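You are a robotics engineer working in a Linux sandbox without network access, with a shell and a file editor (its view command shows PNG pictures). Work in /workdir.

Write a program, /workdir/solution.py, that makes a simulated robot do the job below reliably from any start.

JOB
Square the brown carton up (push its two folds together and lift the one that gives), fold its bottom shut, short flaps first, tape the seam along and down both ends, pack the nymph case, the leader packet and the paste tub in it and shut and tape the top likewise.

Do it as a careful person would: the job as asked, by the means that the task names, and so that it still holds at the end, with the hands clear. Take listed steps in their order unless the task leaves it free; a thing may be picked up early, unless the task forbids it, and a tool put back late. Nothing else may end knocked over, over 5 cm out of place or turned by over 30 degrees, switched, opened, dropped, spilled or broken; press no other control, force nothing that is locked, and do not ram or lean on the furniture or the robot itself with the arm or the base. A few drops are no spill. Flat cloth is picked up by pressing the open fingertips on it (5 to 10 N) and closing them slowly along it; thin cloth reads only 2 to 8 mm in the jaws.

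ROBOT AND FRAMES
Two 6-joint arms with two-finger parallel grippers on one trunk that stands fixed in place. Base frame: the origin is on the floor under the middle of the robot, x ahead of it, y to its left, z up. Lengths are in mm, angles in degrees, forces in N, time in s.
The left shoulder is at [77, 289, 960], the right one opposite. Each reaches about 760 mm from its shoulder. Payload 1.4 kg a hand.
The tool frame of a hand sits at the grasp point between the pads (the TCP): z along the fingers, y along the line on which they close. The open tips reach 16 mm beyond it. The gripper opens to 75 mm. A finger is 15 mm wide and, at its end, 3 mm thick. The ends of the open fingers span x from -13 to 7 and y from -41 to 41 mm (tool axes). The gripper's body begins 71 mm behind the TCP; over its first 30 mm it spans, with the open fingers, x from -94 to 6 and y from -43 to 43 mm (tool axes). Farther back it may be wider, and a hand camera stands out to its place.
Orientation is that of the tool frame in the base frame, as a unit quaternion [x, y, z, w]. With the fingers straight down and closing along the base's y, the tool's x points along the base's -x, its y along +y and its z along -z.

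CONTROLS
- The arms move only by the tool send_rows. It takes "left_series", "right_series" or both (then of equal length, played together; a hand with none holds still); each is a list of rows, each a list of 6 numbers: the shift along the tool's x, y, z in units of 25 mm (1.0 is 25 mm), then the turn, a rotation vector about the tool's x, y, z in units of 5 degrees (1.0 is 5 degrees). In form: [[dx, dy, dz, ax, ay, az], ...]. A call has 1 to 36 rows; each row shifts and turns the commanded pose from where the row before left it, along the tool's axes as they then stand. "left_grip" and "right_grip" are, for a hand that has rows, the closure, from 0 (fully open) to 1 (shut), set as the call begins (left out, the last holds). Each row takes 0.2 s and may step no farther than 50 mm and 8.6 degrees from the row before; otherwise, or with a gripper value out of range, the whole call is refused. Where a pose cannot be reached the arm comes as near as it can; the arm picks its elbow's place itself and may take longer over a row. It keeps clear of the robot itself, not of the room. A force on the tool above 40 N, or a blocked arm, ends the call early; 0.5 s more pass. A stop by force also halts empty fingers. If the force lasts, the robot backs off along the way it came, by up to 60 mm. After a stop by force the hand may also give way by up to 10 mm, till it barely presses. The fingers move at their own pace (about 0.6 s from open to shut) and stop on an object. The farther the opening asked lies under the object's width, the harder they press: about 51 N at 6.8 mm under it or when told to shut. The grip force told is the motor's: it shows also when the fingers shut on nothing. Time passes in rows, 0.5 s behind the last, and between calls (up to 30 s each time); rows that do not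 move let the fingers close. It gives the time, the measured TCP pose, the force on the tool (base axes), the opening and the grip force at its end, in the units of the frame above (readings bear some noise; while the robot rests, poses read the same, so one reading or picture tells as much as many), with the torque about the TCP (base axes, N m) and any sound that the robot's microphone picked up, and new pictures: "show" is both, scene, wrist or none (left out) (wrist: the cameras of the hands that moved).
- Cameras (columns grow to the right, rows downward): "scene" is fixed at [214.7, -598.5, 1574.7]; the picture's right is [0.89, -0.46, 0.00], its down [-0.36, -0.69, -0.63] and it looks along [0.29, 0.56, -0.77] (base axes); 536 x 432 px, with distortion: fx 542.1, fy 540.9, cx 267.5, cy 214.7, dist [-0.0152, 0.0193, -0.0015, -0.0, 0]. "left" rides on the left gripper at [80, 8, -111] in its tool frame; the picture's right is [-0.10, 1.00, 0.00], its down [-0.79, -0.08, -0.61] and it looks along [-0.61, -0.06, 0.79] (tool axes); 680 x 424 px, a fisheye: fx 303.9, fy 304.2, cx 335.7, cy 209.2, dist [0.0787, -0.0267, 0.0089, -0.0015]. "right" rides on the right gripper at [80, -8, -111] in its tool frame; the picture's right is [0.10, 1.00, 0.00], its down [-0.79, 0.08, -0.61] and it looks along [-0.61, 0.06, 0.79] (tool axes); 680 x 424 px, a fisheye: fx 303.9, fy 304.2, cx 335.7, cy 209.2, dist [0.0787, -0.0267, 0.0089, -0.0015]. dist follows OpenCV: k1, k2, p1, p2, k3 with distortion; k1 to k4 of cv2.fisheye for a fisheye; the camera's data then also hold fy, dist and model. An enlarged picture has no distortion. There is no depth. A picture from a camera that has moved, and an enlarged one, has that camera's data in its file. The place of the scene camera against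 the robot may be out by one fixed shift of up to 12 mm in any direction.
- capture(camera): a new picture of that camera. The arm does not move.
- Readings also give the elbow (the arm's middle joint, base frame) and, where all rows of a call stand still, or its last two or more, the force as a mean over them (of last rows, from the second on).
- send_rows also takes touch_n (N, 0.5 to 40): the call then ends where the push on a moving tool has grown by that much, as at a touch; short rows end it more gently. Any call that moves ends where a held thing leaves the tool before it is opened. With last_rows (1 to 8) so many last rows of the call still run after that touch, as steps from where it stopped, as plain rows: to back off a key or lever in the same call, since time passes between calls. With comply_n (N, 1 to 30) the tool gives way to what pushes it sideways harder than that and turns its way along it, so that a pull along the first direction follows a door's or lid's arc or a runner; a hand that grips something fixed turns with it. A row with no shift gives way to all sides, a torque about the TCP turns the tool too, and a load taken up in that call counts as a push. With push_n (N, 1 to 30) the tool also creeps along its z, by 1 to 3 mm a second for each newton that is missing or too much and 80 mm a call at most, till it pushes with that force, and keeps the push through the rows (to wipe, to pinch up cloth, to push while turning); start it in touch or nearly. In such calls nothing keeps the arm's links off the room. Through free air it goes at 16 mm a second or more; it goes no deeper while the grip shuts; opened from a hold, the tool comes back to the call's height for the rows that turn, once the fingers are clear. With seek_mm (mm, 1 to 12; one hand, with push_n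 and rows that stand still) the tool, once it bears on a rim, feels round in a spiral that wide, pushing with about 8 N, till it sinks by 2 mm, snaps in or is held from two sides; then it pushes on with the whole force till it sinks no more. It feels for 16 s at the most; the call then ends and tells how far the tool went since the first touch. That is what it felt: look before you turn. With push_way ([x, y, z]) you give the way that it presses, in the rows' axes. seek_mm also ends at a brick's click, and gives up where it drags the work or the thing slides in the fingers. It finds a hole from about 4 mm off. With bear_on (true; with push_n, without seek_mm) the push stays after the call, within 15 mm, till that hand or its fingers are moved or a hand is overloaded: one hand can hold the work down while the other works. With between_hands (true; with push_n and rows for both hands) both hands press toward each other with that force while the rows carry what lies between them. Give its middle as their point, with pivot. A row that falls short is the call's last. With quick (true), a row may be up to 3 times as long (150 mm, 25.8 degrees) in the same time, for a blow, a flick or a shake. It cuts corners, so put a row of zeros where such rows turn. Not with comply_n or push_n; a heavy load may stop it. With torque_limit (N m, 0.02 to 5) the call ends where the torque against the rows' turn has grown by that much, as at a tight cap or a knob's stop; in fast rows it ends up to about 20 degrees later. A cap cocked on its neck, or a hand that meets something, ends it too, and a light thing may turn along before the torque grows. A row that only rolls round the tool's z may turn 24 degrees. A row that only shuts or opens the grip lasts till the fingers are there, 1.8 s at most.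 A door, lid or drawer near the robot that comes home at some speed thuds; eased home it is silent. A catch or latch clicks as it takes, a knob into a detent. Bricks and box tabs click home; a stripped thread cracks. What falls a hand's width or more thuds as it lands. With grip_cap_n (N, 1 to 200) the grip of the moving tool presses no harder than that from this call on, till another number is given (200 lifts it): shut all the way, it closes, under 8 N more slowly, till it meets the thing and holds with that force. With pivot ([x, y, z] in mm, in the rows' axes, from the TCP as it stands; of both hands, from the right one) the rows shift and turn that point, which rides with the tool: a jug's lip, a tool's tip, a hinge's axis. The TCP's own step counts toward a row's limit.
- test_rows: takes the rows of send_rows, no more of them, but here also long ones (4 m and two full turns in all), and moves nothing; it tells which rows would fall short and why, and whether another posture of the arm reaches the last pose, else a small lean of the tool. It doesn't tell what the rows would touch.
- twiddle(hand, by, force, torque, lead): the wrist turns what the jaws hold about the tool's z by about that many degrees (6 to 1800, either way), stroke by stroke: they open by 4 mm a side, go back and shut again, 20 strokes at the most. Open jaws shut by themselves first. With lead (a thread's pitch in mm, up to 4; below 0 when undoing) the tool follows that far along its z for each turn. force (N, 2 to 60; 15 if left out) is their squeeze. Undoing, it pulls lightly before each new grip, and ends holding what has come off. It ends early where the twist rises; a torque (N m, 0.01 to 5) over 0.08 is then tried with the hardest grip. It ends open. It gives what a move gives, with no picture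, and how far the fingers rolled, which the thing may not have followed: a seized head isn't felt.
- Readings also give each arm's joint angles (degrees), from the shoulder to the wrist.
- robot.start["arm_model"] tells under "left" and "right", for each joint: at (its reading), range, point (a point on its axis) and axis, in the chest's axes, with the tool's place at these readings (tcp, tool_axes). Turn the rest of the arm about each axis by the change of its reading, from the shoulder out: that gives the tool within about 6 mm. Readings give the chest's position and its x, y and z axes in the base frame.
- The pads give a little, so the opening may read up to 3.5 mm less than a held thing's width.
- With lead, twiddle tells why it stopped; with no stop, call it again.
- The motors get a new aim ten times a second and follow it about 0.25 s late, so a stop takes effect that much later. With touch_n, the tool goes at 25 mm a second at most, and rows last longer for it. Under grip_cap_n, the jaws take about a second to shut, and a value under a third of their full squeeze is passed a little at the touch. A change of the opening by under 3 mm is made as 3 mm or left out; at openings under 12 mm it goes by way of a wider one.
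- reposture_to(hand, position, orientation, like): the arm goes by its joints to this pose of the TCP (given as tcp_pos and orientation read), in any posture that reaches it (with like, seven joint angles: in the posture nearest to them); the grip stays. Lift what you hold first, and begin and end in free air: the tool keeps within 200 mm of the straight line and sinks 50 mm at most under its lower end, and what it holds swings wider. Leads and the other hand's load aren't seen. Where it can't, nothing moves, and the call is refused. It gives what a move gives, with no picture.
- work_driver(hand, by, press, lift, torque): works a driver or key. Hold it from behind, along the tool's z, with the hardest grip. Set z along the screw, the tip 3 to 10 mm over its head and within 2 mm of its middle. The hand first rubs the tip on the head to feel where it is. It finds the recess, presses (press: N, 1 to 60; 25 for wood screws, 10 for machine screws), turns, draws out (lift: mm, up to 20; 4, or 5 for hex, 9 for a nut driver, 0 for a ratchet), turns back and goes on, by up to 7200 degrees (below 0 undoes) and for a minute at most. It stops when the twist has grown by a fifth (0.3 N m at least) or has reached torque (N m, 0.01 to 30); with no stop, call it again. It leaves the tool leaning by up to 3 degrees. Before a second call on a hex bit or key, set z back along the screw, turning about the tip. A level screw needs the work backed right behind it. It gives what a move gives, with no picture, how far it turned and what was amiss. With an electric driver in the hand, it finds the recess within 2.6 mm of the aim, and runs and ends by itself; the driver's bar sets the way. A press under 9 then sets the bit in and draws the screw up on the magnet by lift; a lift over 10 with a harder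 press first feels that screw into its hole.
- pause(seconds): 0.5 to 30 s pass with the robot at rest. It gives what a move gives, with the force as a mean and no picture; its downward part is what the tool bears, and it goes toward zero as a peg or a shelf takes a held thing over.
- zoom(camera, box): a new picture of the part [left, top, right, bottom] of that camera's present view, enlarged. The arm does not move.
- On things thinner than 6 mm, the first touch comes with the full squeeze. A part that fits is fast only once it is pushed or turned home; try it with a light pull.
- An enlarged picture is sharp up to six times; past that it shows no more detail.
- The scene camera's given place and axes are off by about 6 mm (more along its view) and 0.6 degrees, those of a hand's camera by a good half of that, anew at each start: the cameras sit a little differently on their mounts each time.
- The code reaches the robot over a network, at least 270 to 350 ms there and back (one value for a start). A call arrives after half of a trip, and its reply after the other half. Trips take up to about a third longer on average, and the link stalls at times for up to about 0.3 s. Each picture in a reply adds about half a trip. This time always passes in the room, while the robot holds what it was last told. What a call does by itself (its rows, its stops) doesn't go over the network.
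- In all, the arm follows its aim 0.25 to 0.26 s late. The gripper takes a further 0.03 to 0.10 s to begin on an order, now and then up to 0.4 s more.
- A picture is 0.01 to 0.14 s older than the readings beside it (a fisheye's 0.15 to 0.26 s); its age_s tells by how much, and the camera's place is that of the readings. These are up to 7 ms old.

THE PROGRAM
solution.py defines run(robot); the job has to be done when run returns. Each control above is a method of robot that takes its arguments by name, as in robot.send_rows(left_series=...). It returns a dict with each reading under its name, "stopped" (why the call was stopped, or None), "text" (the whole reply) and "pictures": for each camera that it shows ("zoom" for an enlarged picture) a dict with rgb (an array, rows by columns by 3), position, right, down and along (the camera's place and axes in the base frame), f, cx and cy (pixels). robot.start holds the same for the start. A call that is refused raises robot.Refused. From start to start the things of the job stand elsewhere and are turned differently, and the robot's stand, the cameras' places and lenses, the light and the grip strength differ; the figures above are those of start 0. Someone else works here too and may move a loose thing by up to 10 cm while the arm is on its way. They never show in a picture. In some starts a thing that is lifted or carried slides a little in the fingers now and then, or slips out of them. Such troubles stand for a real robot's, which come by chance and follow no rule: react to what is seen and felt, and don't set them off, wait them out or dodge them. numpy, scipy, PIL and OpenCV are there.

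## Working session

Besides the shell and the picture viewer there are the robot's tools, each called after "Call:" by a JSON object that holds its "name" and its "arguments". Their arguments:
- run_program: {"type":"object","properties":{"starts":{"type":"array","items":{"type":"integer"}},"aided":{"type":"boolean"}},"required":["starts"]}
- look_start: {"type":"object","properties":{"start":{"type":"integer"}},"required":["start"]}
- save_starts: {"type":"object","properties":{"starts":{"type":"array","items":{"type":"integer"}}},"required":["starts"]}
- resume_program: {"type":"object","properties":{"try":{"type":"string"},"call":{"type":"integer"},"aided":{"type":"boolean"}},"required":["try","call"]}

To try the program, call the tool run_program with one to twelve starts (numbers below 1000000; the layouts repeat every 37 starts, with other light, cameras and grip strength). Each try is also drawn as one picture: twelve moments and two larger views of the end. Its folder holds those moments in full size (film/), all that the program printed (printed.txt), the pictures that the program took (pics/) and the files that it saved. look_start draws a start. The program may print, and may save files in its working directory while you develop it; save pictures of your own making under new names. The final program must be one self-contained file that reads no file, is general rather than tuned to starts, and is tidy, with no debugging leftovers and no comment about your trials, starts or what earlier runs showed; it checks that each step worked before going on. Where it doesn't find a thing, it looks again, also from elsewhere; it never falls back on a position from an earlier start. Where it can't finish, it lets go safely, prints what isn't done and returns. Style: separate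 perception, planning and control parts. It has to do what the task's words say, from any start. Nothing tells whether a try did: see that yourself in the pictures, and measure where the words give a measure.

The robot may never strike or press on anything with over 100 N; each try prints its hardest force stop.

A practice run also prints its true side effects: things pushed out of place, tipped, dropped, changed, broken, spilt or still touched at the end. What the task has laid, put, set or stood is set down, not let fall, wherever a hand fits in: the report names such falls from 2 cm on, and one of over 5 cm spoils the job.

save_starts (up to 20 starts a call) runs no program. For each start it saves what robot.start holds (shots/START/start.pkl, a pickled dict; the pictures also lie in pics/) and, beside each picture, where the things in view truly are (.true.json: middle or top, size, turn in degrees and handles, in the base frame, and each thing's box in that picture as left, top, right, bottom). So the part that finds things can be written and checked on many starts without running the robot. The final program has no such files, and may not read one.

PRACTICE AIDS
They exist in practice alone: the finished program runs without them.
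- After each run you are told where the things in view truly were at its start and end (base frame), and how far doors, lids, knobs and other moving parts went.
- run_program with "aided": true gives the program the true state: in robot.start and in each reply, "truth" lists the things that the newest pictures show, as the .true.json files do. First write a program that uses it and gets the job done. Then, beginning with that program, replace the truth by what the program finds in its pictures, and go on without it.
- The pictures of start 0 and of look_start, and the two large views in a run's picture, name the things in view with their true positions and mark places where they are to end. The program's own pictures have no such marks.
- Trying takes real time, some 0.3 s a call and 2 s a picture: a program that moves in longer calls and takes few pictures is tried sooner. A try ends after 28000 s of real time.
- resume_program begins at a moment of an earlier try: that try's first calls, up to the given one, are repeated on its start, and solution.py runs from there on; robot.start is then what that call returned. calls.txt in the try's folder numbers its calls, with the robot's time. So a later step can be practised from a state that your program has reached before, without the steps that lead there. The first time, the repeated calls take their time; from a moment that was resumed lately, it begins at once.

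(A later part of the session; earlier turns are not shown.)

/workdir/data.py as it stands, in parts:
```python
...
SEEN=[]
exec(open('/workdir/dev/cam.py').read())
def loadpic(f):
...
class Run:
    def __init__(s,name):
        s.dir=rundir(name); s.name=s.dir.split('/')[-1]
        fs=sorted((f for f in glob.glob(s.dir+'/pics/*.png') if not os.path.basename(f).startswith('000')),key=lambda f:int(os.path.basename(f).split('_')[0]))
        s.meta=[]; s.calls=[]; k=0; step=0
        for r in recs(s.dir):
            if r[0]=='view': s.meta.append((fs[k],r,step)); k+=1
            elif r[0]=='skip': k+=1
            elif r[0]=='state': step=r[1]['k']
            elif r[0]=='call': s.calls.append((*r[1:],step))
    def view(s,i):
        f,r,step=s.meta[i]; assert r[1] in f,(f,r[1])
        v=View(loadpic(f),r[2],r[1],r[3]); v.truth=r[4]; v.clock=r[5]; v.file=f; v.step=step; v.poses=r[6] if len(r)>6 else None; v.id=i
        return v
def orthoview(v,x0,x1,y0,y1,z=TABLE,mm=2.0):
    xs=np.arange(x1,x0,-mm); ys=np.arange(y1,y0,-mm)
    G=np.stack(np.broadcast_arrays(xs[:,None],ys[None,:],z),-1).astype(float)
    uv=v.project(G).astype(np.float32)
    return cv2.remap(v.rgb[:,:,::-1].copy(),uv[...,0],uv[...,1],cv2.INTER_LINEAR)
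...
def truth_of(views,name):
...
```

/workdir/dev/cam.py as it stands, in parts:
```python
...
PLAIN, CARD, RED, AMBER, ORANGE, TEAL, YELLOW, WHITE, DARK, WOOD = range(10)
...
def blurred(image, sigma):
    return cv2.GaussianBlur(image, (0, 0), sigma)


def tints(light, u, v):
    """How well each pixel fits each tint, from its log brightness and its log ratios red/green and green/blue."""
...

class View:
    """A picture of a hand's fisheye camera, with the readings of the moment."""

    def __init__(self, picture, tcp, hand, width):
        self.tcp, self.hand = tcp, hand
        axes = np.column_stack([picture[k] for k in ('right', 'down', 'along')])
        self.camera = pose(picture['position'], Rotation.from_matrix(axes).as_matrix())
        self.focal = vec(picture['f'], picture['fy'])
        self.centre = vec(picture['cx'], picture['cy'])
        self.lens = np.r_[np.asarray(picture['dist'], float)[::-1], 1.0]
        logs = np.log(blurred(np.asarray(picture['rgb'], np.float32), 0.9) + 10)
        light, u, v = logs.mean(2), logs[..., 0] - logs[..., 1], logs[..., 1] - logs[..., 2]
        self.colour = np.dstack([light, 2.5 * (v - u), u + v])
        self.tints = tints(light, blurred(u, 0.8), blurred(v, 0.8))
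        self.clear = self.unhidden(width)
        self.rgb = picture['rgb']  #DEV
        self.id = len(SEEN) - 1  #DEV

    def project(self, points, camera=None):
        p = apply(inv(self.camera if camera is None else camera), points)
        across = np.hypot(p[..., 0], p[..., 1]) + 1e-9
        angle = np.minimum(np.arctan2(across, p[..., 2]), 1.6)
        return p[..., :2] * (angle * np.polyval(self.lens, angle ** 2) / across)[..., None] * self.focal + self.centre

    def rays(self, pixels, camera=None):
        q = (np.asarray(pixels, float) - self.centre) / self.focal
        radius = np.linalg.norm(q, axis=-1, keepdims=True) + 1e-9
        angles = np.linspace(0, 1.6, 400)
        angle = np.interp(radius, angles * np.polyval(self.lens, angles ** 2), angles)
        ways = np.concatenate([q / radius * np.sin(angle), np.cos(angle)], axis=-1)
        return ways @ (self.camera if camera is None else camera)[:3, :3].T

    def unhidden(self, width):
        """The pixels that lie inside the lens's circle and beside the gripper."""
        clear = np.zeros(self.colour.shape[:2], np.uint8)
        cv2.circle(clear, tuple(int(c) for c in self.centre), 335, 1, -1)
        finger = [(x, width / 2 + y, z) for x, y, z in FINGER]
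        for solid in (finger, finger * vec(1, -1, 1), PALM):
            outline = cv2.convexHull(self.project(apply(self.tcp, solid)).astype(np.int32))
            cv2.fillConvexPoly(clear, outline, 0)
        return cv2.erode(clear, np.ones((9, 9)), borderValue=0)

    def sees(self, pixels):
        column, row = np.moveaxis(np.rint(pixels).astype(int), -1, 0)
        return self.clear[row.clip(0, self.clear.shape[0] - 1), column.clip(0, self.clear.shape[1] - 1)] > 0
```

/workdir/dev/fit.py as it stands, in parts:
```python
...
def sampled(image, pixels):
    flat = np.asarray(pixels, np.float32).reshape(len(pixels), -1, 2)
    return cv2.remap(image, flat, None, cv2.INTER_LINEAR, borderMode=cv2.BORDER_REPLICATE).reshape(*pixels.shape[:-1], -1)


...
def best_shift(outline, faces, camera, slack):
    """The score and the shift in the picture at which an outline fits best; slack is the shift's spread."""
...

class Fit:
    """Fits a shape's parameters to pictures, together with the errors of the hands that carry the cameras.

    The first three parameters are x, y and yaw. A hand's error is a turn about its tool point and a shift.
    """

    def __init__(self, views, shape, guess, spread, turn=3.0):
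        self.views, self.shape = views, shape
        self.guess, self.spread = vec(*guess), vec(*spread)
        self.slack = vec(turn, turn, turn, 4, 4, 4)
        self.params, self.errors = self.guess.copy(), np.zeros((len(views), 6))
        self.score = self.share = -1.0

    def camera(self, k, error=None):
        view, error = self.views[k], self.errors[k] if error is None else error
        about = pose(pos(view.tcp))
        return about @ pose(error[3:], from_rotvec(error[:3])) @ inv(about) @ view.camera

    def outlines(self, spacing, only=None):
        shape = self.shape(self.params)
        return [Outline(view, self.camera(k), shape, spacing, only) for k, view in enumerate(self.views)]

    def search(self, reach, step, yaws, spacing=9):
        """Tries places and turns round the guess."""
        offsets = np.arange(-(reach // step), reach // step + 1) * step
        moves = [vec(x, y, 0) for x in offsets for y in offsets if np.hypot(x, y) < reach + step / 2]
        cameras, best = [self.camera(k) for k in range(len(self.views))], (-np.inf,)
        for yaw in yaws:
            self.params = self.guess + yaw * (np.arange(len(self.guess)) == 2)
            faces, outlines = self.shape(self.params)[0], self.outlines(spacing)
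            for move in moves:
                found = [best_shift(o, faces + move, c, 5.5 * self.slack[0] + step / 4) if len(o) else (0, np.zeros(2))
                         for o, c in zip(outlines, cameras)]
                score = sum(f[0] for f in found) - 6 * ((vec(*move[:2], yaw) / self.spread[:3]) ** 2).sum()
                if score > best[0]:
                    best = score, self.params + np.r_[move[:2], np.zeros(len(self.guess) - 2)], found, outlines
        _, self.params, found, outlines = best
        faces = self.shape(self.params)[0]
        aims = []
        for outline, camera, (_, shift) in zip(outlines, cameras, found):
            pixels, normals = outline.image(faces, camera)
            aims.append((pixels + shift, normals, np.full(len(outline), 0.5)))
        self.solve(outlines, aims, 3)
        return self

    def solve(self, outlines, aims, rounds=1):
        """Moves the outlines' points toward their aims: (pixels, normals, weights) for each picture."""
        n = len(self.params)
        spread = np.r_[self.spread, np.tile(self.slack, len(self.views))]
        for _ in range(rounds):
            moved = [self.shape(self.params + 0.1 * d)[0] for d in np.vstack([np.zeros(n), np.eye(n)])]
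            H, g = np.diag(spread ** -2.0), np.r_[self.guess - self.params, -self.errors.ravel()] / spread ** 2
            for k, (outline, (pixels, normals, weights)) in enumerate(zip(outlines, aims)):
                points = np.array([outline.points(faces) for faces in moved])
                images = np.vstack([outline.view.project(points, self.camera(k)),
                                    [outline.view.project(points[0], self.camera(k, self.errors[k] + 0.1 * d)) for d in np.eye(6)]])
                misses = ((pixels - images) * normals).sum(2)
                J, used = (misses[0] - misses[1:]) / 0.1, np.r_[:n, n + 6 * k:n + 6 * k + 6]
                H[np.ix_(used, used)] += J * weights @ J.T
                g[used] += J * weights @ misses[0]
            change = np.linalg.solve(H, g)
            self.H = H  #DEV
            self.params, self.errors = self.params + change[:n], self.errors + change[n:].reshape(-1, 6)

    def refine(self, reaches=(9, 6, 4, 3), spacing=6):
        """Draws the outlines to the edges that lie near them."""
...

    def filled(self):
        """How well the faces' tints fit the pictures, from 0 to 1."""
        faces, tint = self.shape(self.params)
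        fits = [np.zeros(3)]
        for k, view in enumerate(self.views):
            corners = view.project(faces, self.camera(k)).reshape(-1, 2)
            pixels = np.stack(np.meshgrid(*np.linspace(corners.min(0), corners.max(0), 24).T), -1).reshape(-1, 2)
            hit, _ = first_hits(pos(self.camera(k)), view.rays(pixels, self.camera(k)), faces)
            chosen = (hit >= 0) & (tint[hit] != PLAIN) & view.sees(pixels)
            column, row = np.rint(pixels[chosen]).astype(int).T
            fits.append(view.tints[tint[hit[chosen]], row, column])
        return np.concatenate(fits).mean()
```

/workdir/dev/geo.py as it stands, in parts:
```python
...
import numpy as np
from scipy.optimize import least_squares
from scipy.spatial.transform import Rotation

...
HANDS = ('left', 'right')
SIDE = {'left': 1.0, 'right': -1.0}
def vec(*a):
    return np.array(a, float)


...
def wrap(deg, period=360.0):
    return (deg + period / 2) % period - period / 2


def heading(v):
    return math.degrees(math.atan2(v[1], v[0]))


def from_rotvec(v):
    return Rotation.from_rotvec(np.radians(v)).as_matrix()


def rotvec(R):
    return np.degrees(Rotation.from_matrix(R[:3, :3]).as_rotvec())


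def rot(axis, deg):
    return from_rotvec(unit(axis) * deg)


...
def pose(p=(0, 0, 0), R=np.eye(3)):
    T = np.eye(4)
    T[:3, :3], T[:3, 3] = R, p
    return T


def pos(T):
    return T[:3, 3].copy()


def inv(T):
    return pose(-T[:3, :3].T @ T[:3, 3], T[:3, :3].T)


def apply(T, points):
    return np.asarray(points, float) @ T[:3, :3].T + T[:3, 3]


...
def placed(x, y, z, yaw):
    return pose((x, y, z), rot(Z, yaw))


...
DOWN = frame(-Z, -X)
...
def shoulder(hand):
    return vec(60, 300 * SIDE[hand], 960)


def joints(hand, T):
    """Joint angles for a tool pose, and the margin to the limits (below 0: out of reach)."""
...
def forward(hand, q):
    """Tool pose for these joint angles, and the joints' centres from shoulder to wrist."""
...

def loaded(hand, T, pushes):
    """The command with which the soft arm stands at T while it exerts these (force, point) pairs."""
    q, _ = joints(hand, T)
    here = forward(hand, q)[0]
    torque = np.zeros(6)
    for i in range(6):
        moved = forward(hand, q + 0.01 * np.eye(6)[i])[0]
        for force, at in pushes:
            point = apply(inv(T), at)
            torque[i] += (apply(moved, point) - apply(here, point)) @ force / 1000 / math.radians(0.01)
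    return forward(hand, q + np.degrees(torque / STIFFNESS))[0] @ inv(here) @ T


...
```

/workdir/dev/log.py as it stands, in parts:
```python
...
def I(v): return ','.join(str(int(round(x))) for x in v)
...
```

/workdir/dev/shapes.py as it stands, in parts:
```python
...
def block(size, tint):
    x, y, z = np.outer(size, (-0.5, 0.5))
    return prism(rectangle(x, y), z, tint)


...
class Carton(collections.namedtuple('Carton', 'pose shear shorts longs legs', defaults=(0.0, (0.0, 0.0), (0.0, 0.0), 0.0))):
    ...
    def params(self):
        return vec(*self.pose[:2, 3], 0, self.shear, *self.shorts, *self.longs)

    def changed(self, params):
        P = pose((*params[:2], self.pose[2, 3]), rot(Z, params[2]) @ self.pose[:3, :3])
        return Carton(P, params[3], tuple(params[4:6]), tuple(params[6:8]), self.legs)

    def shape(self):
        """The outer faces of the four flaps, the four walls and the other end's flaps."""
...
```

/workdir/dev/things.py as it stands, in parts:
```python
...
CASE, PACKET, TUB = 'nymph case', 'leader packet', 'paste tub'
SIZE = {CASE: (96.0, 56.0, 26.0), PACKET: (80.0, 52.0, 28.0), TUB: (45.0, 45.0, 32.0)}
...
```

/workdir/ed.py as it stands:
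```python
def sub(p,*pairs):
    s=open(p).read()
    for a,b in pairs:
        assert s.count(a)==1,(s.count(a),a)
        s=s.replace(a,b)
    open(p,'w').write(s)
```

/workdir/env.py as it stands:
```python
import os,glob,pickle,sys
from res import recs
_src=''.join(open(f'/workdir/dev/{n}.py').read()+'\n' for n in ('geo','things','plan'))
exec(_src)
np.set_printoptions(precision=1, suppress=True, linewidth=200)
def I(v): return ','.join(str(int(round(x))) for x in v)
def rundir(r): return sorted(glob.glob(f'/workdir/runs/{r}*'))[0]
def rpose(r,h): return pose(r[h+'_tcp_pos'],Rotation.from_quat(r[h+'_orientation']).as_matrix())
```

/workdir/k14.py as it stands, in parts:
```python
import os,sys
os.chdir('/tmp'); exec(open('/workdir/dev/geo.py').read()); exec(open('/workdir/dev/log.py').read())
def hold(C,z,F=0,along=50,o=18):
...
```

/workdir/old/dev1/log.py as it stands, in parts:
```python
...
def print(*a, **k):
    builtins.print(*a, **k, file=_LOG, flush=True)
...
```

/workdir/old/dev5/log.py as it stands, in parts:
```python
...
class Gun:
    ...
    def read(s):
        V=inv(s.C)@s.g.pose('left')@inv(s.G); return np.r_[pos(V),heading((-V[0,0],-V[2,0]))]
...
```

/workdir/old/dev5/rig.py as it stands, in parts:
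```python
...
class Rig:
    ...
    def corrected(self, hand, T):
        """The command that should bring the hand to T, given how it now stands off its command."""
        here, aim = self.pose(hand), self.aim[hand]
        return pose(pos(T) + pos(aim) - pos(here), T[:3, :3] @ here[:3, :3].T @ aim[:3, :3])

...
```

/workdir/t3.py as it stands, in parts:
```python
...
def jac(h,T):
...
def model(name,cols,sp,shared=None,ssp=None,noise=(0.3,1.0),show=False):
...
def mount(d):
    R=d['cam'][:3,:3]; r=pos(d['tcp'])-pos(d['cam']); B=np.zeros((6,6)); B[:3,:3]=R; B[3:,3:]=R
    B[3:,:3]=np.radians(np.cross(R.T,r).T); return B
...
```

```bash
cd /workdir; python3 - <<'E'
from ed import sub
sub('dev/geo.py',('''def loaded(hand, T, pushes):
    """The command with which the soft arm stands at T while it exerts these (force, point) pairs."""
    q, _ = joints(hand, T)
    here = forward(hand, q)[0]
''','''def jacobian(hand, T):
    """How the tool turns and shifts for each degree of each joint."""
    q, _ = joints(hand, T)
    here, *moved = (forward(hand, q + 0.01 * d)[0] for d in np.vstack([np.zeros(6), np.eye(6)]))
    return np.column_stack([np.r_[rotvec(M @ inv(here)), pos(M) - pos(here)] for M in moved]) / 0.01


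def loaded(hand, T, pushes):
    """The command with which the soft arm stands at T while it exerts these (force, point) pairs."""
    q, _ = joints(hand, T)
    here = forward(hand, q)[0]
'''))
sub('dev/cam.py',('''class View:
    """A picture of a hand's fisheye camera, with the readings of the moment."""

    def __init__(self, picture, tcp, hand, width):
        self.tcp, self.hand = tcp, hand
''','''class Calibration:
    """What the pictures have shown of each arm's joint offsets and of its camera's place on the mount."""

    def __init__(self):
        blocks = []
        for hand in HANDS:
            shifts = jacobian(hand, pose((380, 200 * SIDE[hand], 830), DOWN))[3:]
            offsets = np.linalg.inv(np.eye(6) / 2.5 ** 2 + shifts.T @ shifts / 7.0 ** 2)
            blocks += [offsets, np.diag(vec(0.4, 0.4, 0.4, 2.5, 2.5, 4) ** 2)]
        self.mean, self.untaught = np.zeros(24), block_diag(*blocks)
        self.covariance = self.untaught

    def tool_shift(self, hand, T):
        """How far the tool truly lies from where it is read."""
        return jacobian(hand, T)[3:] @ self.mean[12 * HANDS.index(hand):][:6]

    def expect(self, views):
        """The mean and the covariance of these views' errors."""
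        effect = np.vstack([view.effect for view in views])
        play = np.diag(np.tile(vec(0.5, 0.5, 0.5, 2.5, 2.5, 2.5) ** 2, len(views)))
        return effect @ self.mean, effect @ self.covariance @ effect.T + play

    def learn(self, views, errors, covariance):
        expected, scatter = self.expect(views)
        gain = self.covariance @ np.vstack([view.effect for view in views]).T @ np.linalg.inv(scatter)
        self.mean = self.mean + gain @ (errors - expected)
        self.covariance = 0.99 * (self.covariance - gain @ (scatter - covariance) @ gain.T) + 0.01 * self.untaught


class View:
    """A picture of a hand's fisheye camera. Its error is a turn about the tool point and a shift."""

    def __init__(self, picture, tcp, hand, width, calibration):
        self.tcp, self.hand, self.calibration = tcp, hand, calibration
'''),('''        self.clear = self.unhidden(width)
''','''        self.clear = self.unhidden(width)
        lever = np.radians(np.cross(axes.T, pos(tcp) - pos(self.camera)).T)
        own = np.hstack([jacobian(hand, tcp), np.block([[axes, 0 * axes], [lever, axes]])])
        self.effect = np.hstack([own * (h == hand) for h in HANDS])
'''),('''    def project(self, points, camera=None):
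        p = apply(inv(self.camera if camera is None else camera), points)
''','''    def corrected(self, error=None):
        """The camera's pose with this error, or else with the one that the calibration expects."""
        error = self.effect @ self.calibration.mean if error is None else error
        about = pose(pos(self.tcp))
        return about @ pose(error[3:], from_rotvec(error[:3])) @ inv(about) @ self.camera

    def project(self, points, camera):
        p = apply(inv(camera), points)
'''),("def rays(self, pixels, camera=None):","def rays(self, pixels, camera):"),("ways @ (self.camera if camera is None else camera)[:3, :3].T","ways @ camera[:3, :3].T"),
("self.project(apply(self.tcp, solid))","self.project(apply(self.tcp, solid), self.camera)"))
sub('dev/geo.py',("from scipy.optimize import least_squares\n","from scipy.linalg import block_diag\n"))
s=open('dev/fit.py').read()
a=s.index('class Fit:'); b=s.index('    def outlines(')
s=s[:a]+'''class Fit:
    """Fits a shape's parameters, the first three being x, y and yaw, to pictures, together with the views' errors."""

    def __init__(self, views, shape, guess, spread):
        self.views, self.shape = views, shape
        self.guess, self.spread = vec(*guess), vec(*spread)
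        self.expected, self.scatter = views[0].calibration.expect(views)
        self.params, self.errors = self.guess.copy(), self.expected.reshape(-1, 6)
        self.covariance = block_diag(np.diag(self.spread ** 2), self.scatter)
        self.score = self.share = -1.0

    def camera(self, k, change=0.0):
        return self.views[k].corrected(self.errors[k] + change)

'''+s[b:]
open('dev/fit.py','w').write(s)
sub('dev/fit.py',('''        cameras, best = [self.camera(k) for k in range(len(self.views))], (-np.inf,)
''','''        cameras, best = [self.camera(k) for k in range(len(self.views))], (-np.inf,)
        slacks = 6 * np.sqrt(np.diag(self.scatter).reshape(-1, 6)[:, :3].mean(1)) + step / 4 + 2
'''),('''best_shift(o, faces + move, c, 5.5 * self.slack[0] + step / 4) if len(o) else (0, np.zeros(2))
                         for o, c in zip(outlines, cameras)]''','''best_shift(o, faces + move, c, slack) if len(o) else (0, np.zeros(2))
                         for o, c, slack in zip(outlines, cameras, slacks)]'''),
('''        spread = np.r_[self.spread, np.tile(self.slack, len(self.views))]
''','''        prior = block_diag(np.diag(self.spread ** -2), np.linalg.inv(self.scatter))
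'''),("H, g = np.diag(spread ** -2.0), np.r_[self.guess - self.params, -self.errors.ravel()] / spread ** 2","H, g = prior.copy(), prior @ np.r_[self.guess - self.params, self.expected - self.errors.ravel()]"),
("self.camera(k, self.errors[k] + 0.1 * d)","self.camera(k, 0.1 * d)"),
('''            change = np.linalg.solve(H, g)
            self.H = H  #DEV
''','''            self.covariance = np.linalg.inv(H)
            change = self.covariance @ g
'''),('''    def filled(self):
        """How well the faces' tints fit the pictures, from 0 to 1."""
        faces, tint = self.shape(self.params)
        fits = [np.zeros(3)]
''','''    def doubt(self):
        return np.sqrt(np.diag(self.covariance))[:len(self.params)]

    def teach(self):
        """Passes on to the calibration what this fit has shown."""
        n = len(self.params)
        self.views[0].calibration.learn(self.views, self.errors.ravel(), self.covariance[n:, n:])

    def filled(self):
        """How well the faces' tints fit the pictures, from 0 to 1."""
        faces, tint = self.shape(self.params)
        fits = [np.zeros(3)]
'''))
sub('data.py',("r[2],r[1],r[3]); v.truth","r[2],r[1],r[3],s.cal); v.truth"),("s.meta=[];","s.cal=Calibration(); s.meta=[];"),("uv=v.project(G)","uv=v.project(G,v.corrected())"))
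E
cat > dev/eyes.py <<'E'
# ---------------------------------------------------------------- perception: finding the things

CELL = 5.0
GRID = np.stack(np.meshgrid(np.arange(150, 900, CELL), np.arange(-720, 800, CELL), indexing='ij'), -1)


def from_above(view, layers, height):
    """Layers of a picture laid onto a level plane, and how sharply the camera sees each cell of it."""
    camera, points = view.corrected(), np.dstack([GRID, np.full(GRID.shape[:2], height)])
    pixels = view.project(points, camera)
    steep = (camera[2, 3] - height) / np.linalg.norm(points - pos(camera), axis=2)
    return [sampled(layer, pixels)[..., 0] for layer in layers], view.sees(pixels) * (steep > 0.33) * steep ** 3


def stencils(name, yaw):
    """For each tint of a thing, a filter that answers to its top view."""
    faces, tint = LOOKS[name]
    corners = apply(pose(R=rot(Z, yaw)), faces - MIDDLE[name])[..., 1::-1] / CELL
    half = int(np.abs(corners).max()) + 8
    drawn = np.full((2 * half + 1,) * 2, PLAIN, np.uint8)
    for k in np.argsort(faces[..., 2].mean(1)):
        cv2.fillConvexPoly(drawn, np.rint(corners[k] + half).astype(np.int32), int(tint[k]))
    masks = {k: np.float32(drawn == k) for k in sorted(set(tint) - {PLAIN, DARK})}
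    filters = {k: mask - 0.8 * blurred(mask, 4) for k, mask in masks.items()}
    return {k: f / np.abs(f).sum() / len(filters) for k, f in filters.items()}


def candidates(views, name, count):
    """The places and turns at which a thing's colours fit best in any one view."""
    best, turn = np.full(GRID.shape[:2], -1.0), np.zeros(GRID.shape[:2])
    filters = {yaw: stencils(name, yaw) for yaw in range(0, 15 if name == TUB else 360, 15)}
    for view in views:
        maps, sharp = from_above(view, view.tints[list(filters[0])], LEVEL[name] + LOOKS[name][0][..., 2].max() - 2)
        maps = [np.float32((m - 0.3) * (sharp > 0)) for m in maps]
        for yaw, group in filters.items():
            answer = sum(cv2.filter2D(m, -1, f, borderType=cv2.BORDER_CONSTANT) for m, f in zip(maps, group.values()))
            turn, best = np.where(answer > best, yaw, turn), np.maximum(answer, best)
    found = []
    for _ in range(count):
        cell = np.unravel_index(best.argmax(), best.shape)
        found.append((*GRID[cell], turn[cell]))
        best[np.linalg.norm(GRID - GRID[cell], axis=2) < 55] = -1
    return found


def lying(name, params):
    return placed(*params[:2], LEVEL[name], params[2]) @ pose(-MIDDLE[name])


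def fit_lying(views, name, guess):
    """The best fit of a lying thing near a guess of its x, y and yaw."""
    faces, tint = LOOKS[name]
    point = vec(*guess[:2], LEVEL[name])
    views = sorted(views, key=lambda v: np.linalg.norm(pos(v.camera) - point))
    views = views[:1] + [v for v in views[1:] if np.linalg.norm(pos(v.camera) - point) < 650]
    spread, turns = ((40, 40, 0.01), [0]) if name == TUB else ((40, 40, 20), (-21, -14, -7, 0, 7, 14, 21))
    fits = [Fit(views, lambda p: (apply(lying(name, p), faces), tint), vec(*guess) + Z * flip, spread)
            for flip in ((0, 180) if name in (FLAT, CASE) else (0,))]
    for fit in fits:
        fit.search(30, 30, turns).refine()
    fits.sort(key=lambda fit: -fit.score)
    fits[0].lead = fits[0].score - fits[-1].score  #DEV
    return fits[0]


def convincing(fit):
    return fit.share > 0.7 and fit.filled() > 0.4 and fit.doubt()[:2].max() < 25 and fit.doubt()[2] < 5


def find(views, name, guess=None):
    """The pose of a thing that lies on the table, or None."""
    fits = []
    if guess is not None:
        fits = [fit_lying(views, name, (*apply(guess, MIDDLE[name])[:2], heading(guess[:3, 0])))]
    if not any(map(convincing, fits)):
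        fits = [fit_lying(views, name, place) for place in candidates(views, name, 3)]
    FITS[:] = fits  #DEV
    best = max(filter(convincing, fits), key=lambda fit: fit.score * fit.share, default=None)
    if best is None:
        return None
    best.teach()
    return lying(name, best.params)


def carton_fit(views, guess, spread):
    return Fit(views, lambda params: guess.changed(params).shape(), guess.params(), spread)
E
sed -i 's/^SEEN=\[\]/SEEN=[]; FITS=[]/' data.py
cat > t7.py <<'E'
# replay the finders
from data import *
import multiprocessing as mp
NAME={'find_flat':FLAT,'find_gun':GUN}
def work(n):
    R=Run(n); out=[]; cache={}
    for fn,ids,args,res,step in R.calls:
        if fn not in('find_flat','find_gun','find_item') or step>int(sys.argv[1]): continue
        name=NAME.get(fn) or args[0]; guess=args[-1] if args else None
        vs=[cache.setdefault(i,None) or R.view(i) for i in ids]; cache=dict(zip(ids,vs))
        t=time.time(); T=find(vs,name,guess); t=time.time()-t
        s=f'{n[4:]} {step} {ids[0]}+{len(ids)} {name[:6]} {"g" if guess is not None else "-"} t{t:.1f} '
        tr=truth_of(vs,name); tr=res if tr is None else tr
        if T is None: s+='NONE'
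        elif tr is not None:
            d=apply(T,MIDDLE[name])-apply(tr,MIDDLE[name]); dy=0 if name==TUB else wrap(heading(T[:3,0])-heading(tr[:3,0]),180 if name in SIZE else 360)
            s+=f'err {I(d[:2])} {dy:.0f}'+(' BAD' if np.hypot(*d[:2])>25 or abs(dy)>8 else '')
        s+=' | '+' '.join(f'[{f.score:.0f} {f.share:.2f} {f.filled():.2f} {I(f.doubt())} L{f.lead:.0f}]' for f in FITS)
        out.append(s)
    out.append(f'{n} cal {R.cal.mean[:6]} {R.cal.mean[12:18]}')
    return out
if __name__=='__main__':
    with mp.Pool(2) as p: print('\n'.join(sum(p.map(work,sys.argv[2:],1),[])))
E
export OMP_NUM_THREADS=1; time python3 t7.py 3 079_start3 079_start17
```

```text
start3 0 0+6 flat c - t2.2 err -16,5 1 | [1025 0.98 0.81 5,7,2 L300] [1279 0.98 0.84 4,5,1 L359] [1279 0.98 0.84 4,5,1 L359]
start3 0 0+6 tape g - t1.2 err -15,10 1 | [924 0.98 0.65 6,6,1 L0] [408 0.66 0.45 7,7,1 L0] [440 0.68 0.34 6,7,1 L0]
start3 0 0+6 nymph  - t1.3 err -14,6 1 | [430 0.95 0.69 8,8,2 L58] [428 0.95 0.69 8,8,2 L60] [429 0.95 0.69 8,8,2 L66]
start3 0 0+6 leader - t1.1 err -7,7 2 | [699 0.97 0.83 4,5,1 L0] [694 0.97 0.84 4,5,1 L0] [690 0.97 0.84 4,5,1 L0]
start3 0 0+6 paste  - t0.5 err 0,5 0 | [413 0.96 0.81 4,4,0 L0] [212 0.89 0.33 6,5,0 L0] [246 0.92 0.37 6,5,0 L0]
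start3 0 6+1 paste  - t0.2 err 5,7 0 | [141 0.89 0.93 5,6,0 L0] [53 0.74 0.00 6,7,0 L0] [6 0.41 0.00 5,8,0 L0]
start3 0 7+1 paste  g t0.2 err 10,6 0 | [262 0.94 0.93 5,5,0 L0]
start3 0 8+1 paste  - t0.3 err 5,4 0 | [132 0.89 0.95 5,6,0 L0] [-5 0.26 0.00 6,9,0 L0] [43 0.70 0.00 6,7,0 L0]
start3 0 9+1 paste  g t0.2 err 9,7 0 | [276 0.94 0.96 5,5,0 L0]
start3 0 10+1 paste  - t0.3 err 14,17 0 | [118 0.89 0.45 6,5,0 L0] [104 0.86 0.47 7,5,0 L0] [56 0.75 0.45 10,10,0 L0]
start3 0 11+1 leader - t0.4 err 5,10 3 | [292 0.93 0.97 5,6,2 L0] [279 0.93 0.97 5,6,2 L0] [292 0.93 0.97 5,6,2 L0]
start3 0 12+1 leader g t0.2 err 11,9 3 | [391 0.95 0.80 5,5,1 L0]
start3 0 13+1 leader - t0.4 err 13,14 2 | [278 0.93 0.95 6,5,2 L0] [278 0.93 0.95 6,5,2 L0] [25 0.58 0.00 7,6,4 L0]
start3 0 14+1 nymph  - t0.6 err 8,19 3 | [395 0.95 0.74 6,7,2 L98] [385 0.95 0.75 6,7,2 L74] [42 0.59 0.34 12,10,3 L10]
start3 0 15+1 nymph  - t0.7 err 6,11 3 | [352 0.91 0.70 6,6,2 L89] [4 0.41 0.22 17,14,8 L3] [348 0.92 0.70 6,6,2 L74]
start3 0 16+1 nymph  - t0.6 err 8,13 3 | [341 0.94 0.71 6,6,2 L81] [14 0.47 0.35 11,15,5 L8] [14 0.47 0.27 16,12,5 L5]
start3 0 17+1 nymph  g t0.3 err 13,15 3 | [863 0.97 0.71 5,6,1 L243]
start3 0 18+1 nymph  - t0.7 err 8,7 3 | [418 0.93 0.63 5,5,1 L118] [24 0.48 0.27 21,14,12 L2] [106 0.67 0.23 6,6,2 L56]
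start3 1 19+2 flat c - t1.1 err -8,18 3 | [880 0.97 0.89 4,4,1 L316] [866 0.95 0.89 4,4,1 L374] [878 0.97 0.89 4,4,1 L429]
start3 1 21+2 flat c - t1.2 err -3,16 3 | [817 0.98 0.80 4,4,1 L316] [610 0.85 0.79 4,4,1 L217] [811 0.98 0.79 4,4,1 L355]
start3 3 27+1 tape g g t0.3 err -22,23 3 BAD | [610 0.96 0.64 5,5,1 L0]
start3 3 28+1 tape g g t0.3 err -22,23 3 BAD | [624 0.97 0.65 5,5,1 L0]
start3 3 29+1 tape g g t0.3 err -19,22 2 BAD | [667 0.97 0.69 5,5,1 L0]
start3 3 30+1 tape g g t0.2 err -22,15 2 BAD | [620 0.97 0.54 5,5,1 L0]
079_start3 cal [-2.5  2.2 -1.5  4.9 -0.7 -1. ] [ 1.5 -0.2  0.2 -4.1 -1.7  0.3]
start17 0 0+6 flat c - t2.4 err -2,-5 1 | [1398 0.98 0.79 4,5,1 L399] [1215 0.99 0.80 5,5,1 L376] [1397 0.98 0.79 4,5,1 L399]
start17 0 0+6 tape g - t1.4 err 0,-1 0 | [1462 0.99 0.69 4,7,1 L0] [1479 0.99 0.69 4,7,1 L0] [652 0.69 0.42 5,8,1 L0]
start17 0 0+6 nymph  - t1.7 err -8,-9 -0 | [689 0.97 0.82 6,6,2 L92] [0 0.00 0.00 40,40,20 L0] [44 0.59 0.38 16,13,4 L4]
start17 0 0+6 leader - t0.9 err -8,-6 -0 | [756 0.97 0.93 4,5,1 L0] [755 0.97 0.93 4,4,1 L0] [761 0.97 0.93 4,4,1 L0]
start17 0 0+6 paste  - t0.2 err -9,-5 0 | [343 0.94 0.95 4,4,0 L0] [80 0.79 0.77 9,7,0 L0] [-43 0.19 0.00 7,6,0 L0]
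start17 0 6+1 leader - t0.4 err -4,-2 -1 | [228 0.93 0.60 5,5,2 L0] [11 0.33 0.32 13,23,10 L0] [228 0.93 0.60 5,5,2 L0]
start17 0 7+1 leader g t0.2 err -4,1 -1 | [471 0.95 0.99 5,5,1 L0]
start17 0 8+1 leader - t0.5 err -10,-7 -2 | [214 0.91 0.95 5,5,2 L0] [215 0.91 0.95 5,5,2 L0] [214 0.91 0.95 5,5,2 L0]
start17 1 9+2 flat c - t1.1 err -5,-1 -1 | [1037 0.98 0.86 4,4,1 L416] [1024 0.98 0.86 4,4,1 L479] [1041 0.96 0.86 4,4,1 L727]
start17 1 11+2 flat c - t1.2 err -8,-3 -0 | [1093 0.98 0.81 3,4,1 L410] [1103 0.98 0.81 3,4,1 L410] [1080 0.98 0.81 3,4,1 L403]
start17 1 13+2 flat c - t1.2 err -5,-4 -1 | [1140 0.98 0.83 3,4,1 L418] [1142 0.98 0.83 3,4,1 L384] [1143 0.98 0.83 3,4,1 L423]
start17 1 15+2 flat c - t1.1 err -7,-1 -1 | [1047 0.98 0.80 3,4,1 L474] [1048 0.98 0.80 3,4,1 L417] [1042 0.98 0.80 3,4,1 L483]
start17 1 17+2 flat c - t1.2 err -5,-2 -1 | [1049 0.98 0.83 4,4,1 L423] [1060 0.98 0.82 4,4,1 L683] [1045 0.97 0.83 4,4,1 L469]
start17 3 23+1 tape g g t0.3 err -1,-1 -1 | [568 0.97 0.60 5,5,1 L0]
start17 3 24+1 tape g g t0.3 err -2,-1 -1 | [555 0.97 0.60 5,5,1 L0]
start17 3 25+1 tape g g t0.3 err 1,1 -1 | [733 0.97 0.67 4,5,1 L0]
start17 3 26+1 tape g g t0.3 err -4,-4 -1 | [646 0.96 0.59 5,5,1 L0]
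079_start17 cal [-0.3  0.7 -0.8  1.1 -0.4  0.7] [-0.8  0.5 -0.3  2.1 -1.1 -0.8]
real	0m16.525s
user	0m30.984s
sys	0m0.752s
```

```bash
cd /workdir; cat > t5.py <<'E'
from t3 import *
qm=np.mean([d['q'] for d in D],0); tm=np.mean([d['tau'] for d in D],0); print(qm,tm,np.std([d['tau'] for d in D],0))
base=lambda d:np.hstack([d['J'],mount(d)]); sp=[3]*6+[.35]*3+[3,3,5]
model('base',base,sp)
model('gain',lambda d:np.hstack([base(d),d['J']*(d['q']-qm)/57]),sp+[2]*6,show=True)
model('compl',lambda d:np.hstack([base(d),(d['J']*(d['tau']-tm))[:,1:]]),sp+[.3,.3,2,2,4])
model('play',lambda d:np.hstack([base(d),(d['J']*np.tanh(20*d['tau']))[:,4:]]),sp+[1,1])
model('baseframe',lambda d:np.hstack([base(d),np.block([[np.eye(3),np.zeros((3,3))],[np.radians(np.cross(np.eye(3),pos(d['tcp'])-shoulder(d['hand'])).T),np.eye(3)]])]),sp+[1,1,1,4,4,4],show=True)
model('sharedmount',base,sp,lambda d:np.hstack([mount(d)*(d['hand']==h) for h in HANDS]),[1,1,1,9,9,9]*2)
E
python3 t5.py
```

```text
[ 13.4   4.5  98.4  61.2  79.2 -26.6] [-0.   6.1  5.5  0.2  0.   0. ] [0.  2.3 0.4 0.2 0.1 0. ]
base chi2 quartiles [ 5.6 11.5 20.9 55. ]
gain chi2 quartiles [ 4.4  8.2 15.1 23.3]
('start0', 'left') [ 0.1  2.  -2.4  3.5  1.6 -1.5 -0.3 -0.1  0.  -3.6 -1.2  2.4 -1.7 -0.5  0.5  0.3 -1.9  0.4] 45
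('start0', 'right') [-1.2  1.5 -2.1  3.3 -1.3  0.1 -0.2  0.6  0.4  3.  -2.1 -1.6 -1.5 -0.8  0.1  0.7 -1.9  0.9] 40
('start10', 'left') [-0.8 -1.7  0.6 -0.9 -2.5  0.6  0.1  0.6  0.3  2.6 -5.5  1.7  0.8  1.1  0.1 -0.2  0.2  0.2] 27
('start10', 'right') [-1.3  0.2 -1.4  2.5 -2.3  1.4 -0.  -0.4 -0.3  2.1 -7.7  4.7 -0.1 -0.5 -0.5 -1.1  0.  -0.1] 34
('start17', 'left') [-0.6  1.  -1.6  1.4 -0.1  1.5  0.2  0.1 -0.   1.1  0.9  1.7 -0.3  0.8  0.5  0.  -0.4  0.1] 54
('start17', 'right') [-0.9  1.8 -2.6  3.1 -1.5 -1.9 -0.3 -0.4 -0.4  2.6 -6.1  0.5 -1.  -1.5 -0.6 -1.1 -0.5 -0.3] 41
('start18', 'left') [-0.7  2.3 -2.5  3.  -0.4 -2.8 -0.7  0.2  0.2 -1.6 -1.1 -4.2 -1.3 -0.6  0.2  0.  -1.1  0.1] 47
('start18', 'right') [-0.2 -1.8  1.4 -1.9 -1.6 -1.8  0.8  0.1  0.1 -0.2 -3.  -6.   0.8  0.7  0.1 -0.1 -0.3  0.1] 36
('start3', 'left') [-1.3  3.2 -1.5  2.6 -0.9 -1.5 -0.2 -0.2 -0.1  0.1  1.1 -0.3 -2.6 -0.4  0.4  1.3 -1.3  0.6] 74
('start3', 'right') [-0.2 -2.7  2.  -3.4 -0.3  2.  -0.3 -0.3 -0.4  6.  -2.3 -2.9  2.5  1.8  0.  -0.5  0.   0.4] 85
('start34', 'left') [ 0.1  2.  -1.5  2.   1.1 -1.8  0.1  0.2  0.2  1.1  0.8 -2.  -1.5 -1.2  1.2  1.6 -0.3 -1.3] 7
('start34', 'right') [ 1.1  2.1 -2.4  3.1  2.4 -3.4 -0.2  0.1  0.1 -2.8  0.5 -1.7 -1.2 -0.4  0.1 -0.2 -0.1 -0.9] 21
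compl chi2 quartiles [ 5.1 10.5 18.7 35.2]
play chi2 quartiles [ 5.8 11.7 20.8 35.9]
baseframe chi2 quartiles [ 2.9  5.   9.5 15.3]
('start0', 'left') [ 0.7  0.7  0.3  2.8  1.9 -1.  -0.3  0.1  0.2 -3.9  3.9 -2.  -0.5 -0.7 -0.1 11.9  0.9 -5.4] 45
('start0', 'right') [-0.2  1.2  0.4  2.6 -1.7  1.  -0.2 -0.  -0.2  4.4  3.3 -5.6  0.5 -1.5 -0.  11.8 -6.9 -5.5] 40
('start10', 'left') [-1.1  0.1 -1.2 -0.7 -2.6  0.3  0.1  0.5  0.2  3.2 -1.7 -1.1  0.  -0.5  0.1 -7.6 -1.3 -6.4] 27
('start10', 'right') [-0.7 -0.7 -0.8  2.3 -2.2  2.2 -0.6 -0.2 -0.2  3.6 -0.4 -2.9 -1.   0.2 -0.1  6.6 -1.4 -8.9] 34
('start17', 'left') [-0.2  2.2 -1.3  0.8  0.   1.7  0.1  0.1  0.   1.   2.3  0.2 -0.3 -1.   0.  -0.6  1.7 -0.5] 54
('start17', 'right') [-0.3  1.4 -0.3  1.9 -1.3 -1.1 -0.1 -0.  -0.1  1.4 -0.9 -2.6  0.2 -1.4 -0.   7.4 -1.5 -4.3] 41
('start18', 'left') [ 0.2  0.9 -0.6  2.9 -0.1 -2.4 -0.6  0.4  0.4 -1.8  3.4 -6.8 -0.4  0.  -0.   9.8  2.2 -3.1] 47
('start18', 'right') [-0.3  0.2 -0.1 -1.9 -1.8 -2.1  0.7  0.1  0.1 -0.5 -4.  -6.9  0.1 -0.4 -0.  -7.1 -1.9  0.8] 36
('start3', 'left') [ 0.1  1.2  0.3  4.4 -0.  -1.3 -0.2 -0.1 -0.  -0.6  6.3 -0.2 -1.1 -1.  -0.  18.4  2.9 -7.9] 74
('start3', 'right') [ -0.1   1.6  -0.2  -5.1  -1.1   1.4  -0.1  -0.1  -0.1   0.8   3.5  -8.8  -0.1  -1.2  -0.  -20.5  -4.6  -2.1] 85
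('start34', 'left') [-0.1  1.3 -0.5  2.7  0.9 -1.8  0.   0.3  0.2  2.3  0.2 -0.3  0.1 -0.5  0.   4.8 -2.3 -1.1] 7
('start34', 'right') [ 0.9  0.6 -0.2  2.5  2.4 -2.9 -0.5  0.1  0.  -0.1  0.7 -5.2 -0.3 -0.3  0.1 10.3  3.8 -2.6] 21
sharedmount chi2 quartiles [ 5.7 11.5 21.  52.4]
```

```bash
cd /workdir; cat > t5.py <<'E'
from t3 import *
base=lambda d:np.hstack([d['J'],mount(d)]); sp=[.8,.8,.8,3,2,2]+[.35]*3+[3,3,4]
T3=np.vstack([np.zeros((3,3)),np.eye(3)])
x,_=model('shift',lambda d:np.hstack([base(d),T3]),sp+[20,20,20],show=True)
x=x.reshape(-1,15)
for ref in ((300,300,950),(400,200,800),(400,300,800),(300,200,900)):
    Jr={h:jac(h,pose(vec(*ref)*(1,SIDE[h],1),DOWN))[1][3:] for h in HANDS}
    r=np.array([x[k,12:]+Jr[key[1]]@x[k,:6] for k,key in enumerate(keys)]); print(ref,r.mean(0),r.std(0))
    model('tied',lambda d:np.hstack([d['J']-T3@Jr[d['hand']],mount(d)]),sp)
Jr={h:jac(h,pose(vec(350,250,880)*(1,SIDE[h],1),DOWN))[1][3:] for h in HANDS}
x,_=model('tied+',lambda d:np.hstack([d['J']-T3@Jr[d['hand']],mount(d),T3]),sp+[2,2,2],lambda d:np.hstack([(d['J']*d['tau'])[:,1:],T3,mount(d)]),[1,1,5,5,5,9,9,9,1,1,1,5,5,5],show=True)
E
python3 t5.py
```

```text
shift chi2 quartiles [ 3.9  6.4 10.9 17.3]
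('start0', 'left') [ 0.6  0.1 -0.   3.2  1.4 -1.2 -0.4  0.3  0.4 -4.1  5.8 -5.5 13.  -0.9 -8.6] 45
('start0', 'right') [-0.6 -0.5  0.4  2.9 -2.1  0.7 -0.1 -0.2 -0.3  5.5  4.2 -6.9 13.6 -4.6 -7.1] 40
('start10', 'left') [-1.2 -0.4 -1.2 -0.6 -2.6  0.3  0.1  0.6  0.3  3.1 -1.4 -1.8 -7.4 -1.8 -7.1] 27
('start10', 'right') [-0.7 -0.1 -0.7  2.3 -2.2  2.  -0.1 -0.5 -0.5  5.1  1.4 -1.7  7.5 -3.6 -9.9] 34
('start17', 'left') [-0.4  1.3 -1.3  1.  -0.2  1.6  0.   0.3  0.1  0.9  2.9 -1.6  0.7  0.4 -1.7] 54
('start17', 'right') [-0.5  0.1 -0.3  2.2 -1.4 -1.4 -0.1 -0.3 -0.4  2.7 -1.  -3.1  9.5 -0.4 -4.1] 41
('start18', 'left') [ 0.2  1.2 -0.7  2.9 -0.5 -2.3 -0.7  0.4  0.5 -1.4  4.7 -9.6  9.6  1.8 -5.4] 47
('start18', 'right') [-0.3 -0.2  0.  -1.9 -1.8 -2.1  0.6  0.1 -0.  -0.1 -3.7 -7.  -6.5 -1.6  1. ] 36
('start3', 'left') [ -0.4   1.3  -0.3   4.7  -0.9  -1.6  -0.6   0.2   0.3  -1.3  10.1  -8.8  19.6  -0.4 -14.4] 74
('start3', 'right') [  0.2   0.7  -0.4  -4.6  -0.8   1.4  -0.2  -0.3  -0.4   3.    1.4  -6.4 -17.5  -5.7   0.9] 85
('start34', 'left') [-0.1 -0.   0.   2.9  1.  -1.7  0.1  0.2  0.2  0.6 -0.8 -2.4 11.1 -3.8 -2.1] 7
('start34', 'right') [ 1.   0.4 -0.1  2.6  2.4 -3.  -0.4 -0.  -0.2  1.1  1.1 -4.8 12.1  3.3 -2.2] 21
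(300, 300, 950) [ 1.1 -0.1 -3.7] [1.2 1.7 3.9]
tied chi2 quartiles [ 4.5  7.1 11.9 17.8]
(400, 200, 800) [ 0.9  0.7 -4.5] [1.4 3.6 4.7]
tied chi2 quartiles [ 4.6  7.5 12.8 19.2]
(400, 300, 800) [ 1.  -0.1 -4.5] [1.7 1.1 4.5]
tied chi2 quartiles [ 4.3  6.9 12.4 18.2]
(300, 200, 900) [ 1.1  0.7 -3.8] [0.9 4.6 4. ]
tied chi2 quartiles [ 4.7  8.  13.  19.6]
tied+ chi2 quartiles [ 3.7  6.2 10.5 16.6]
('start0', 'left') [ 0.5 -1.   0.5  3.3  1.3 -1.2 -0.2  0.2  0.4 -4.8  3.5 -0.  -1.   2.1 -1.8] 45
('start0', 'right') [-0.5 -1.5  0.9  2.9 -2.   0.8  0.  -0.1 -0.2  3.2  2.1 -2.7 -1.4 -2.7  0.3] 40
('start10', 'left') [-1.  -0.9 -0.9 -0.6 -2.5  0.4  0.1  0.5  0.2  1.2 -2.7  3.1  1.7 -4.6  1.3] 27
('start10', 'right') [-0.7 -1.1 -0.   2.1 -2.1  2.  -0.  -0.5 -0.4  3.7 -0.8  2.8  0.7  0.1 -0.7] 34
('start17', 'left') [-0.4  0.5 -0.8  0.9 -0.2  1.6  0.2  0.1  0.  -0.1  1.3  3.3  1.4 -0.3  1.1] 54
('start17', 'right') [-0.5 -0.9  0.4  2.1 -1.4 -1.4  0.  -0.3 -0.4  1.5 -2.1  0.9  0.4 -1.3  1.3] 41
('start18', 'left') [ 0.1  0.1 -0.2  3.1 -0.5 -2.2 -0.6  0.2  0.4 -1.9  2.4 -3.8 -1.   2.6 -1.2] 47
('start18', 'right') [-0.3 -1.   0.6 -2.2 -1.8 -2.2  0.9  0.1  0.1 -1.4 -4.3 -3.1 -0.   1.2  3.1] 36
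('start3', 'left') [-0.4  0.3  0.3  4.7 -0.9 -1.4 -0.5 -0.   0.2 -1.8  4.3 -0.  -1.4  3.8 -6.1] 74
('start3', 'right') [ 0.2 -0.4  0.3 -4.8 -0.7  1.4  0.1 -0.3 -0.3  1.5 -1.  -0.5  0.6  1.   0.5] 85
('start34', 'left') [-0.  -0.2 -0.1  3.1  1.  -1.6  0.2  0.2  0.2 -0.3 -0.9 -1.2 -0.5  0.2  0.2] 7
('start34', 'right') [ 1.  -0.8  0.6  2.5  2.4 -2.9 -0.3 -0.  -0.2 -0.4 -1.  -1.5  0.5 -2.   1.9] 21
shared [   8.   -6.   32.   65.   63.   23.   70. -209.   -2.    6.    5.  109.  199. -447.]
```

```bash
cd /workdir; python3 - <<'E'
from ed import sub
s=open('dev/cam.py').read()
a=s.index('class Calibration:'); b=s.index('    def expect(')
s=s[:a]+'''class Calibration:
    """What the pictures have shown of the readings' errors.

    Each arm has six joint offsets, a sag, and a turn and a shift of the camera on its mount. The offsets turn
    the tool but hardly shift it where it points down ahead of the shoulder.
    """

    def __init__(self):
        self.zeroed = {h: jacobian(h, pose((400, 300 * SIDE[h], 800), DOWN)) * vec(0, 0, 0, 1, 1, 1)[:, None] for h in HANDS}
        spread = vec(0.6, 0.7, 0.6, 2.9, 1.7, 1.8, 3.5, 0.4, 0.4, 0.4, 2.5, 2.5, 3.5)
        self.mean, self.untaught = np.tile(-3.0 * (np.arange(13) == 6), 2), np.diag(np.tile(spread, 2) ** 2)
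        self.covariance = self.untaught

    def effect(self, hand, T, camera=None):
        """The matrix that gives the turn and the shift of a tool or its camera."""
        mount = np.zeros((6, 6))
        if camera is not None:
            axes = camera[:3, :3]
            mount = np.block([[axes, 0 * axes], [np.radians(np.cross(axes.T, pos(T) - pos(camera)).T), axes]])
        own = np.column_stack([jacobian(hand, T) - self.zeroed[hand], np.eye(6)[5], mount])
        return np.hstack([own * (h == hand) for h in HANDS])

    def tool_shift(self, hand, T):
        """How far the tool truly lies from where it is read."""
        return self.effect(hand, T)[3:] @ self.mean

'''+s[b:]
a=s.index('        lever = np.radians'); b=s.index('        self.rgb =')
s=s[:a]+"        self.effect = calibration.effect(hand, tcp, self.camera)\n"+s[b:]
s=s.replace("vec(0.5, 0.5, 0.5, 2.5, 2.5, 2.5)","vec(0.45, 0.45, 0.45, 2, 2, 2)")
open('dev/cam.py','w').write(s)
sub('t7.py',("R.cal.mean[:6]} {R.cal.mean[12:18]}","R.cal.mean[:7]} {R.cal.mean[13:20]}"))
E
export OMP_NUM_THREADS=1; time python3 t7.py 8 079_start3 078_start18 075_start17 075_start34 079_start0 057_start10 081_start0 077_start3 064_start10 > t7.out; wc -l t7.out; grep -E "BAD|NONE|cal" t7.out | cut -c1-190; python3 - <<'E'
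import re,numpy as np,collections
G=collections.defaultdict(list)
for l in open('/workdir/t7.out'):
    m=re.search(r'\+\d (\w+).*err (-?\d+),(-?\d+) (-?\d+)',l)
    if m: G[m[1]].append([abs(float(x)) for x in m.groups()[1:]])
for k,v in G.items(): print(k,len(v),np.percentile(v,[50,90,100],axis=0).T.round().tolist())
E
```

```text
216 t7.out
079_start3 cal [ 0.   1.  -0.1  4.8 -0.6 -1.3 -3.1] [-0.2  0.5 -0.1 -3.9 -1.   1.5 -1.6]
start18 0 6+1 paste  - t0.3 NONE | [7 0.50 0.00 15,7,0 L0] [-22 0.00 0.00 9,13,0 L0] [15 0.53 0.16 12,11,0 L0]
078_start18 cal [ 0.5  0.5 -0.2  3.1  0.2 -2.   0.5] [-0.3  0.2  0.2 -2.1 -1.8 -1.6 -1.6]
075_start17 cal [-0.2  0.3  0.   0.6  0.3  1.7 -1.1] [ 0.1  0.3 -0.1  2.2 -1.7 -1.  -1.4]
start34 0 0+4 nymph  - t1.3 NONE | [181 0.57 0.16 5,5,1 L31] [306 0.81 0.32 7,6,2 L81] [36 0.51 0.15 13,11,6 L4]
start34 0 0+4 paste  - t0.2 err 92,-411 0 BAD | [89 0.86 0.05 6,5,0 L0] [126 0.92 0.28 8,7,0 L0] [141 0.87 0.42 7,6,0 L0]
075_start34 cal [ 0.1  0.1  0.1  2.4  1.1 -1.8 -1.8] [ 0.4  0.1  0.   2.7  1.9 -2.9 -1.7]
start0 0 6+1 paste  - t0.2 err 128,-379 0 BAD | [75 0.85 0.45 9,9,0 L0] [35 0.56 0.31 14,12,0 L0] [85 0.86 0.32 4,4,0 L0]
079_start0 cal [ 0.3  0.4 -0.1  3.2  1.8 -1.5  0.5] [-0.4  0.1  0.   3.  -2.1  0.8  1.2]
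start10 0 0+4 nymph  - t0.9 NONE | [24 0.54 0.38 12,9,5 L16] [226 0.73 0.15 6,5,2 L14] [24 0.55 0.04 12,10,5 L6]
057_start10 cal [-0.4  0.  -0.2 -2.2 -1.8  1.8 -0.8] [-0.2 -0.4  0.2  1.5 -2.2  1.5 -4.3]
081_start0 cal [0.  0.5 0.  2.9 1.6 0.3 0.2] [ 0.   0.3  0.   2.2 -1.3 -0.2 -0.1]
start3 0 9+1 paste  - t0.2 NONE | [103 0.84 0.39 6,5,0 L0] [17 0.53 0.06 8,7,0 L0] [32 0.67 0.19 10,7,0 L0]
start3 6 75+1 paste  - t0.3 err 103,42 0 BAD | [66 0.75 0.41 5,6,0 L0] [99 0.88 0.26 5,5,0 L0] [31 0.53 0.18 10,8,0 L0]
077_start3 cal [ 0.   0.9  0.1  5.1 -0.5 -1.6 -3. ] [-0.3  0.6 -0.1 -4.5 -1.2  1.6 -1.7]
064_start10 cal [-0.6 -0.1 -0.1 -1.9 -2.   1.  -1.3] [ 0.1 -0.2 -0.   0.7 -1.5  2.1 -6.1]
flat 36 [[2.0, 6.0, 9.0], [2.0, 5.0, 8.0], [0.0, 1.0, 2.0]]
tape 56 [[2.0, 5.0, 7.0], [3.0, 5.0, 9.0], [0.0, 2.0, 3.0]]
nymph 39 [[2.0, 5.0, 10.0], [2.0, 5.0, 9.0], [1.0, 2.0, 6.0]]
leader 37 [[2.0, 6.0, 7.0], [1.0, 5.0, 10.0], [1.0, 2.0, 3.0]]
paste 35 [[2.0, 6.0, 128.0], [2.0, 8.0, 411.0], [0.0, 0.0, 0.0]]
real	1m11.822s
user	2m5.940s
sys	0m1.296s
```

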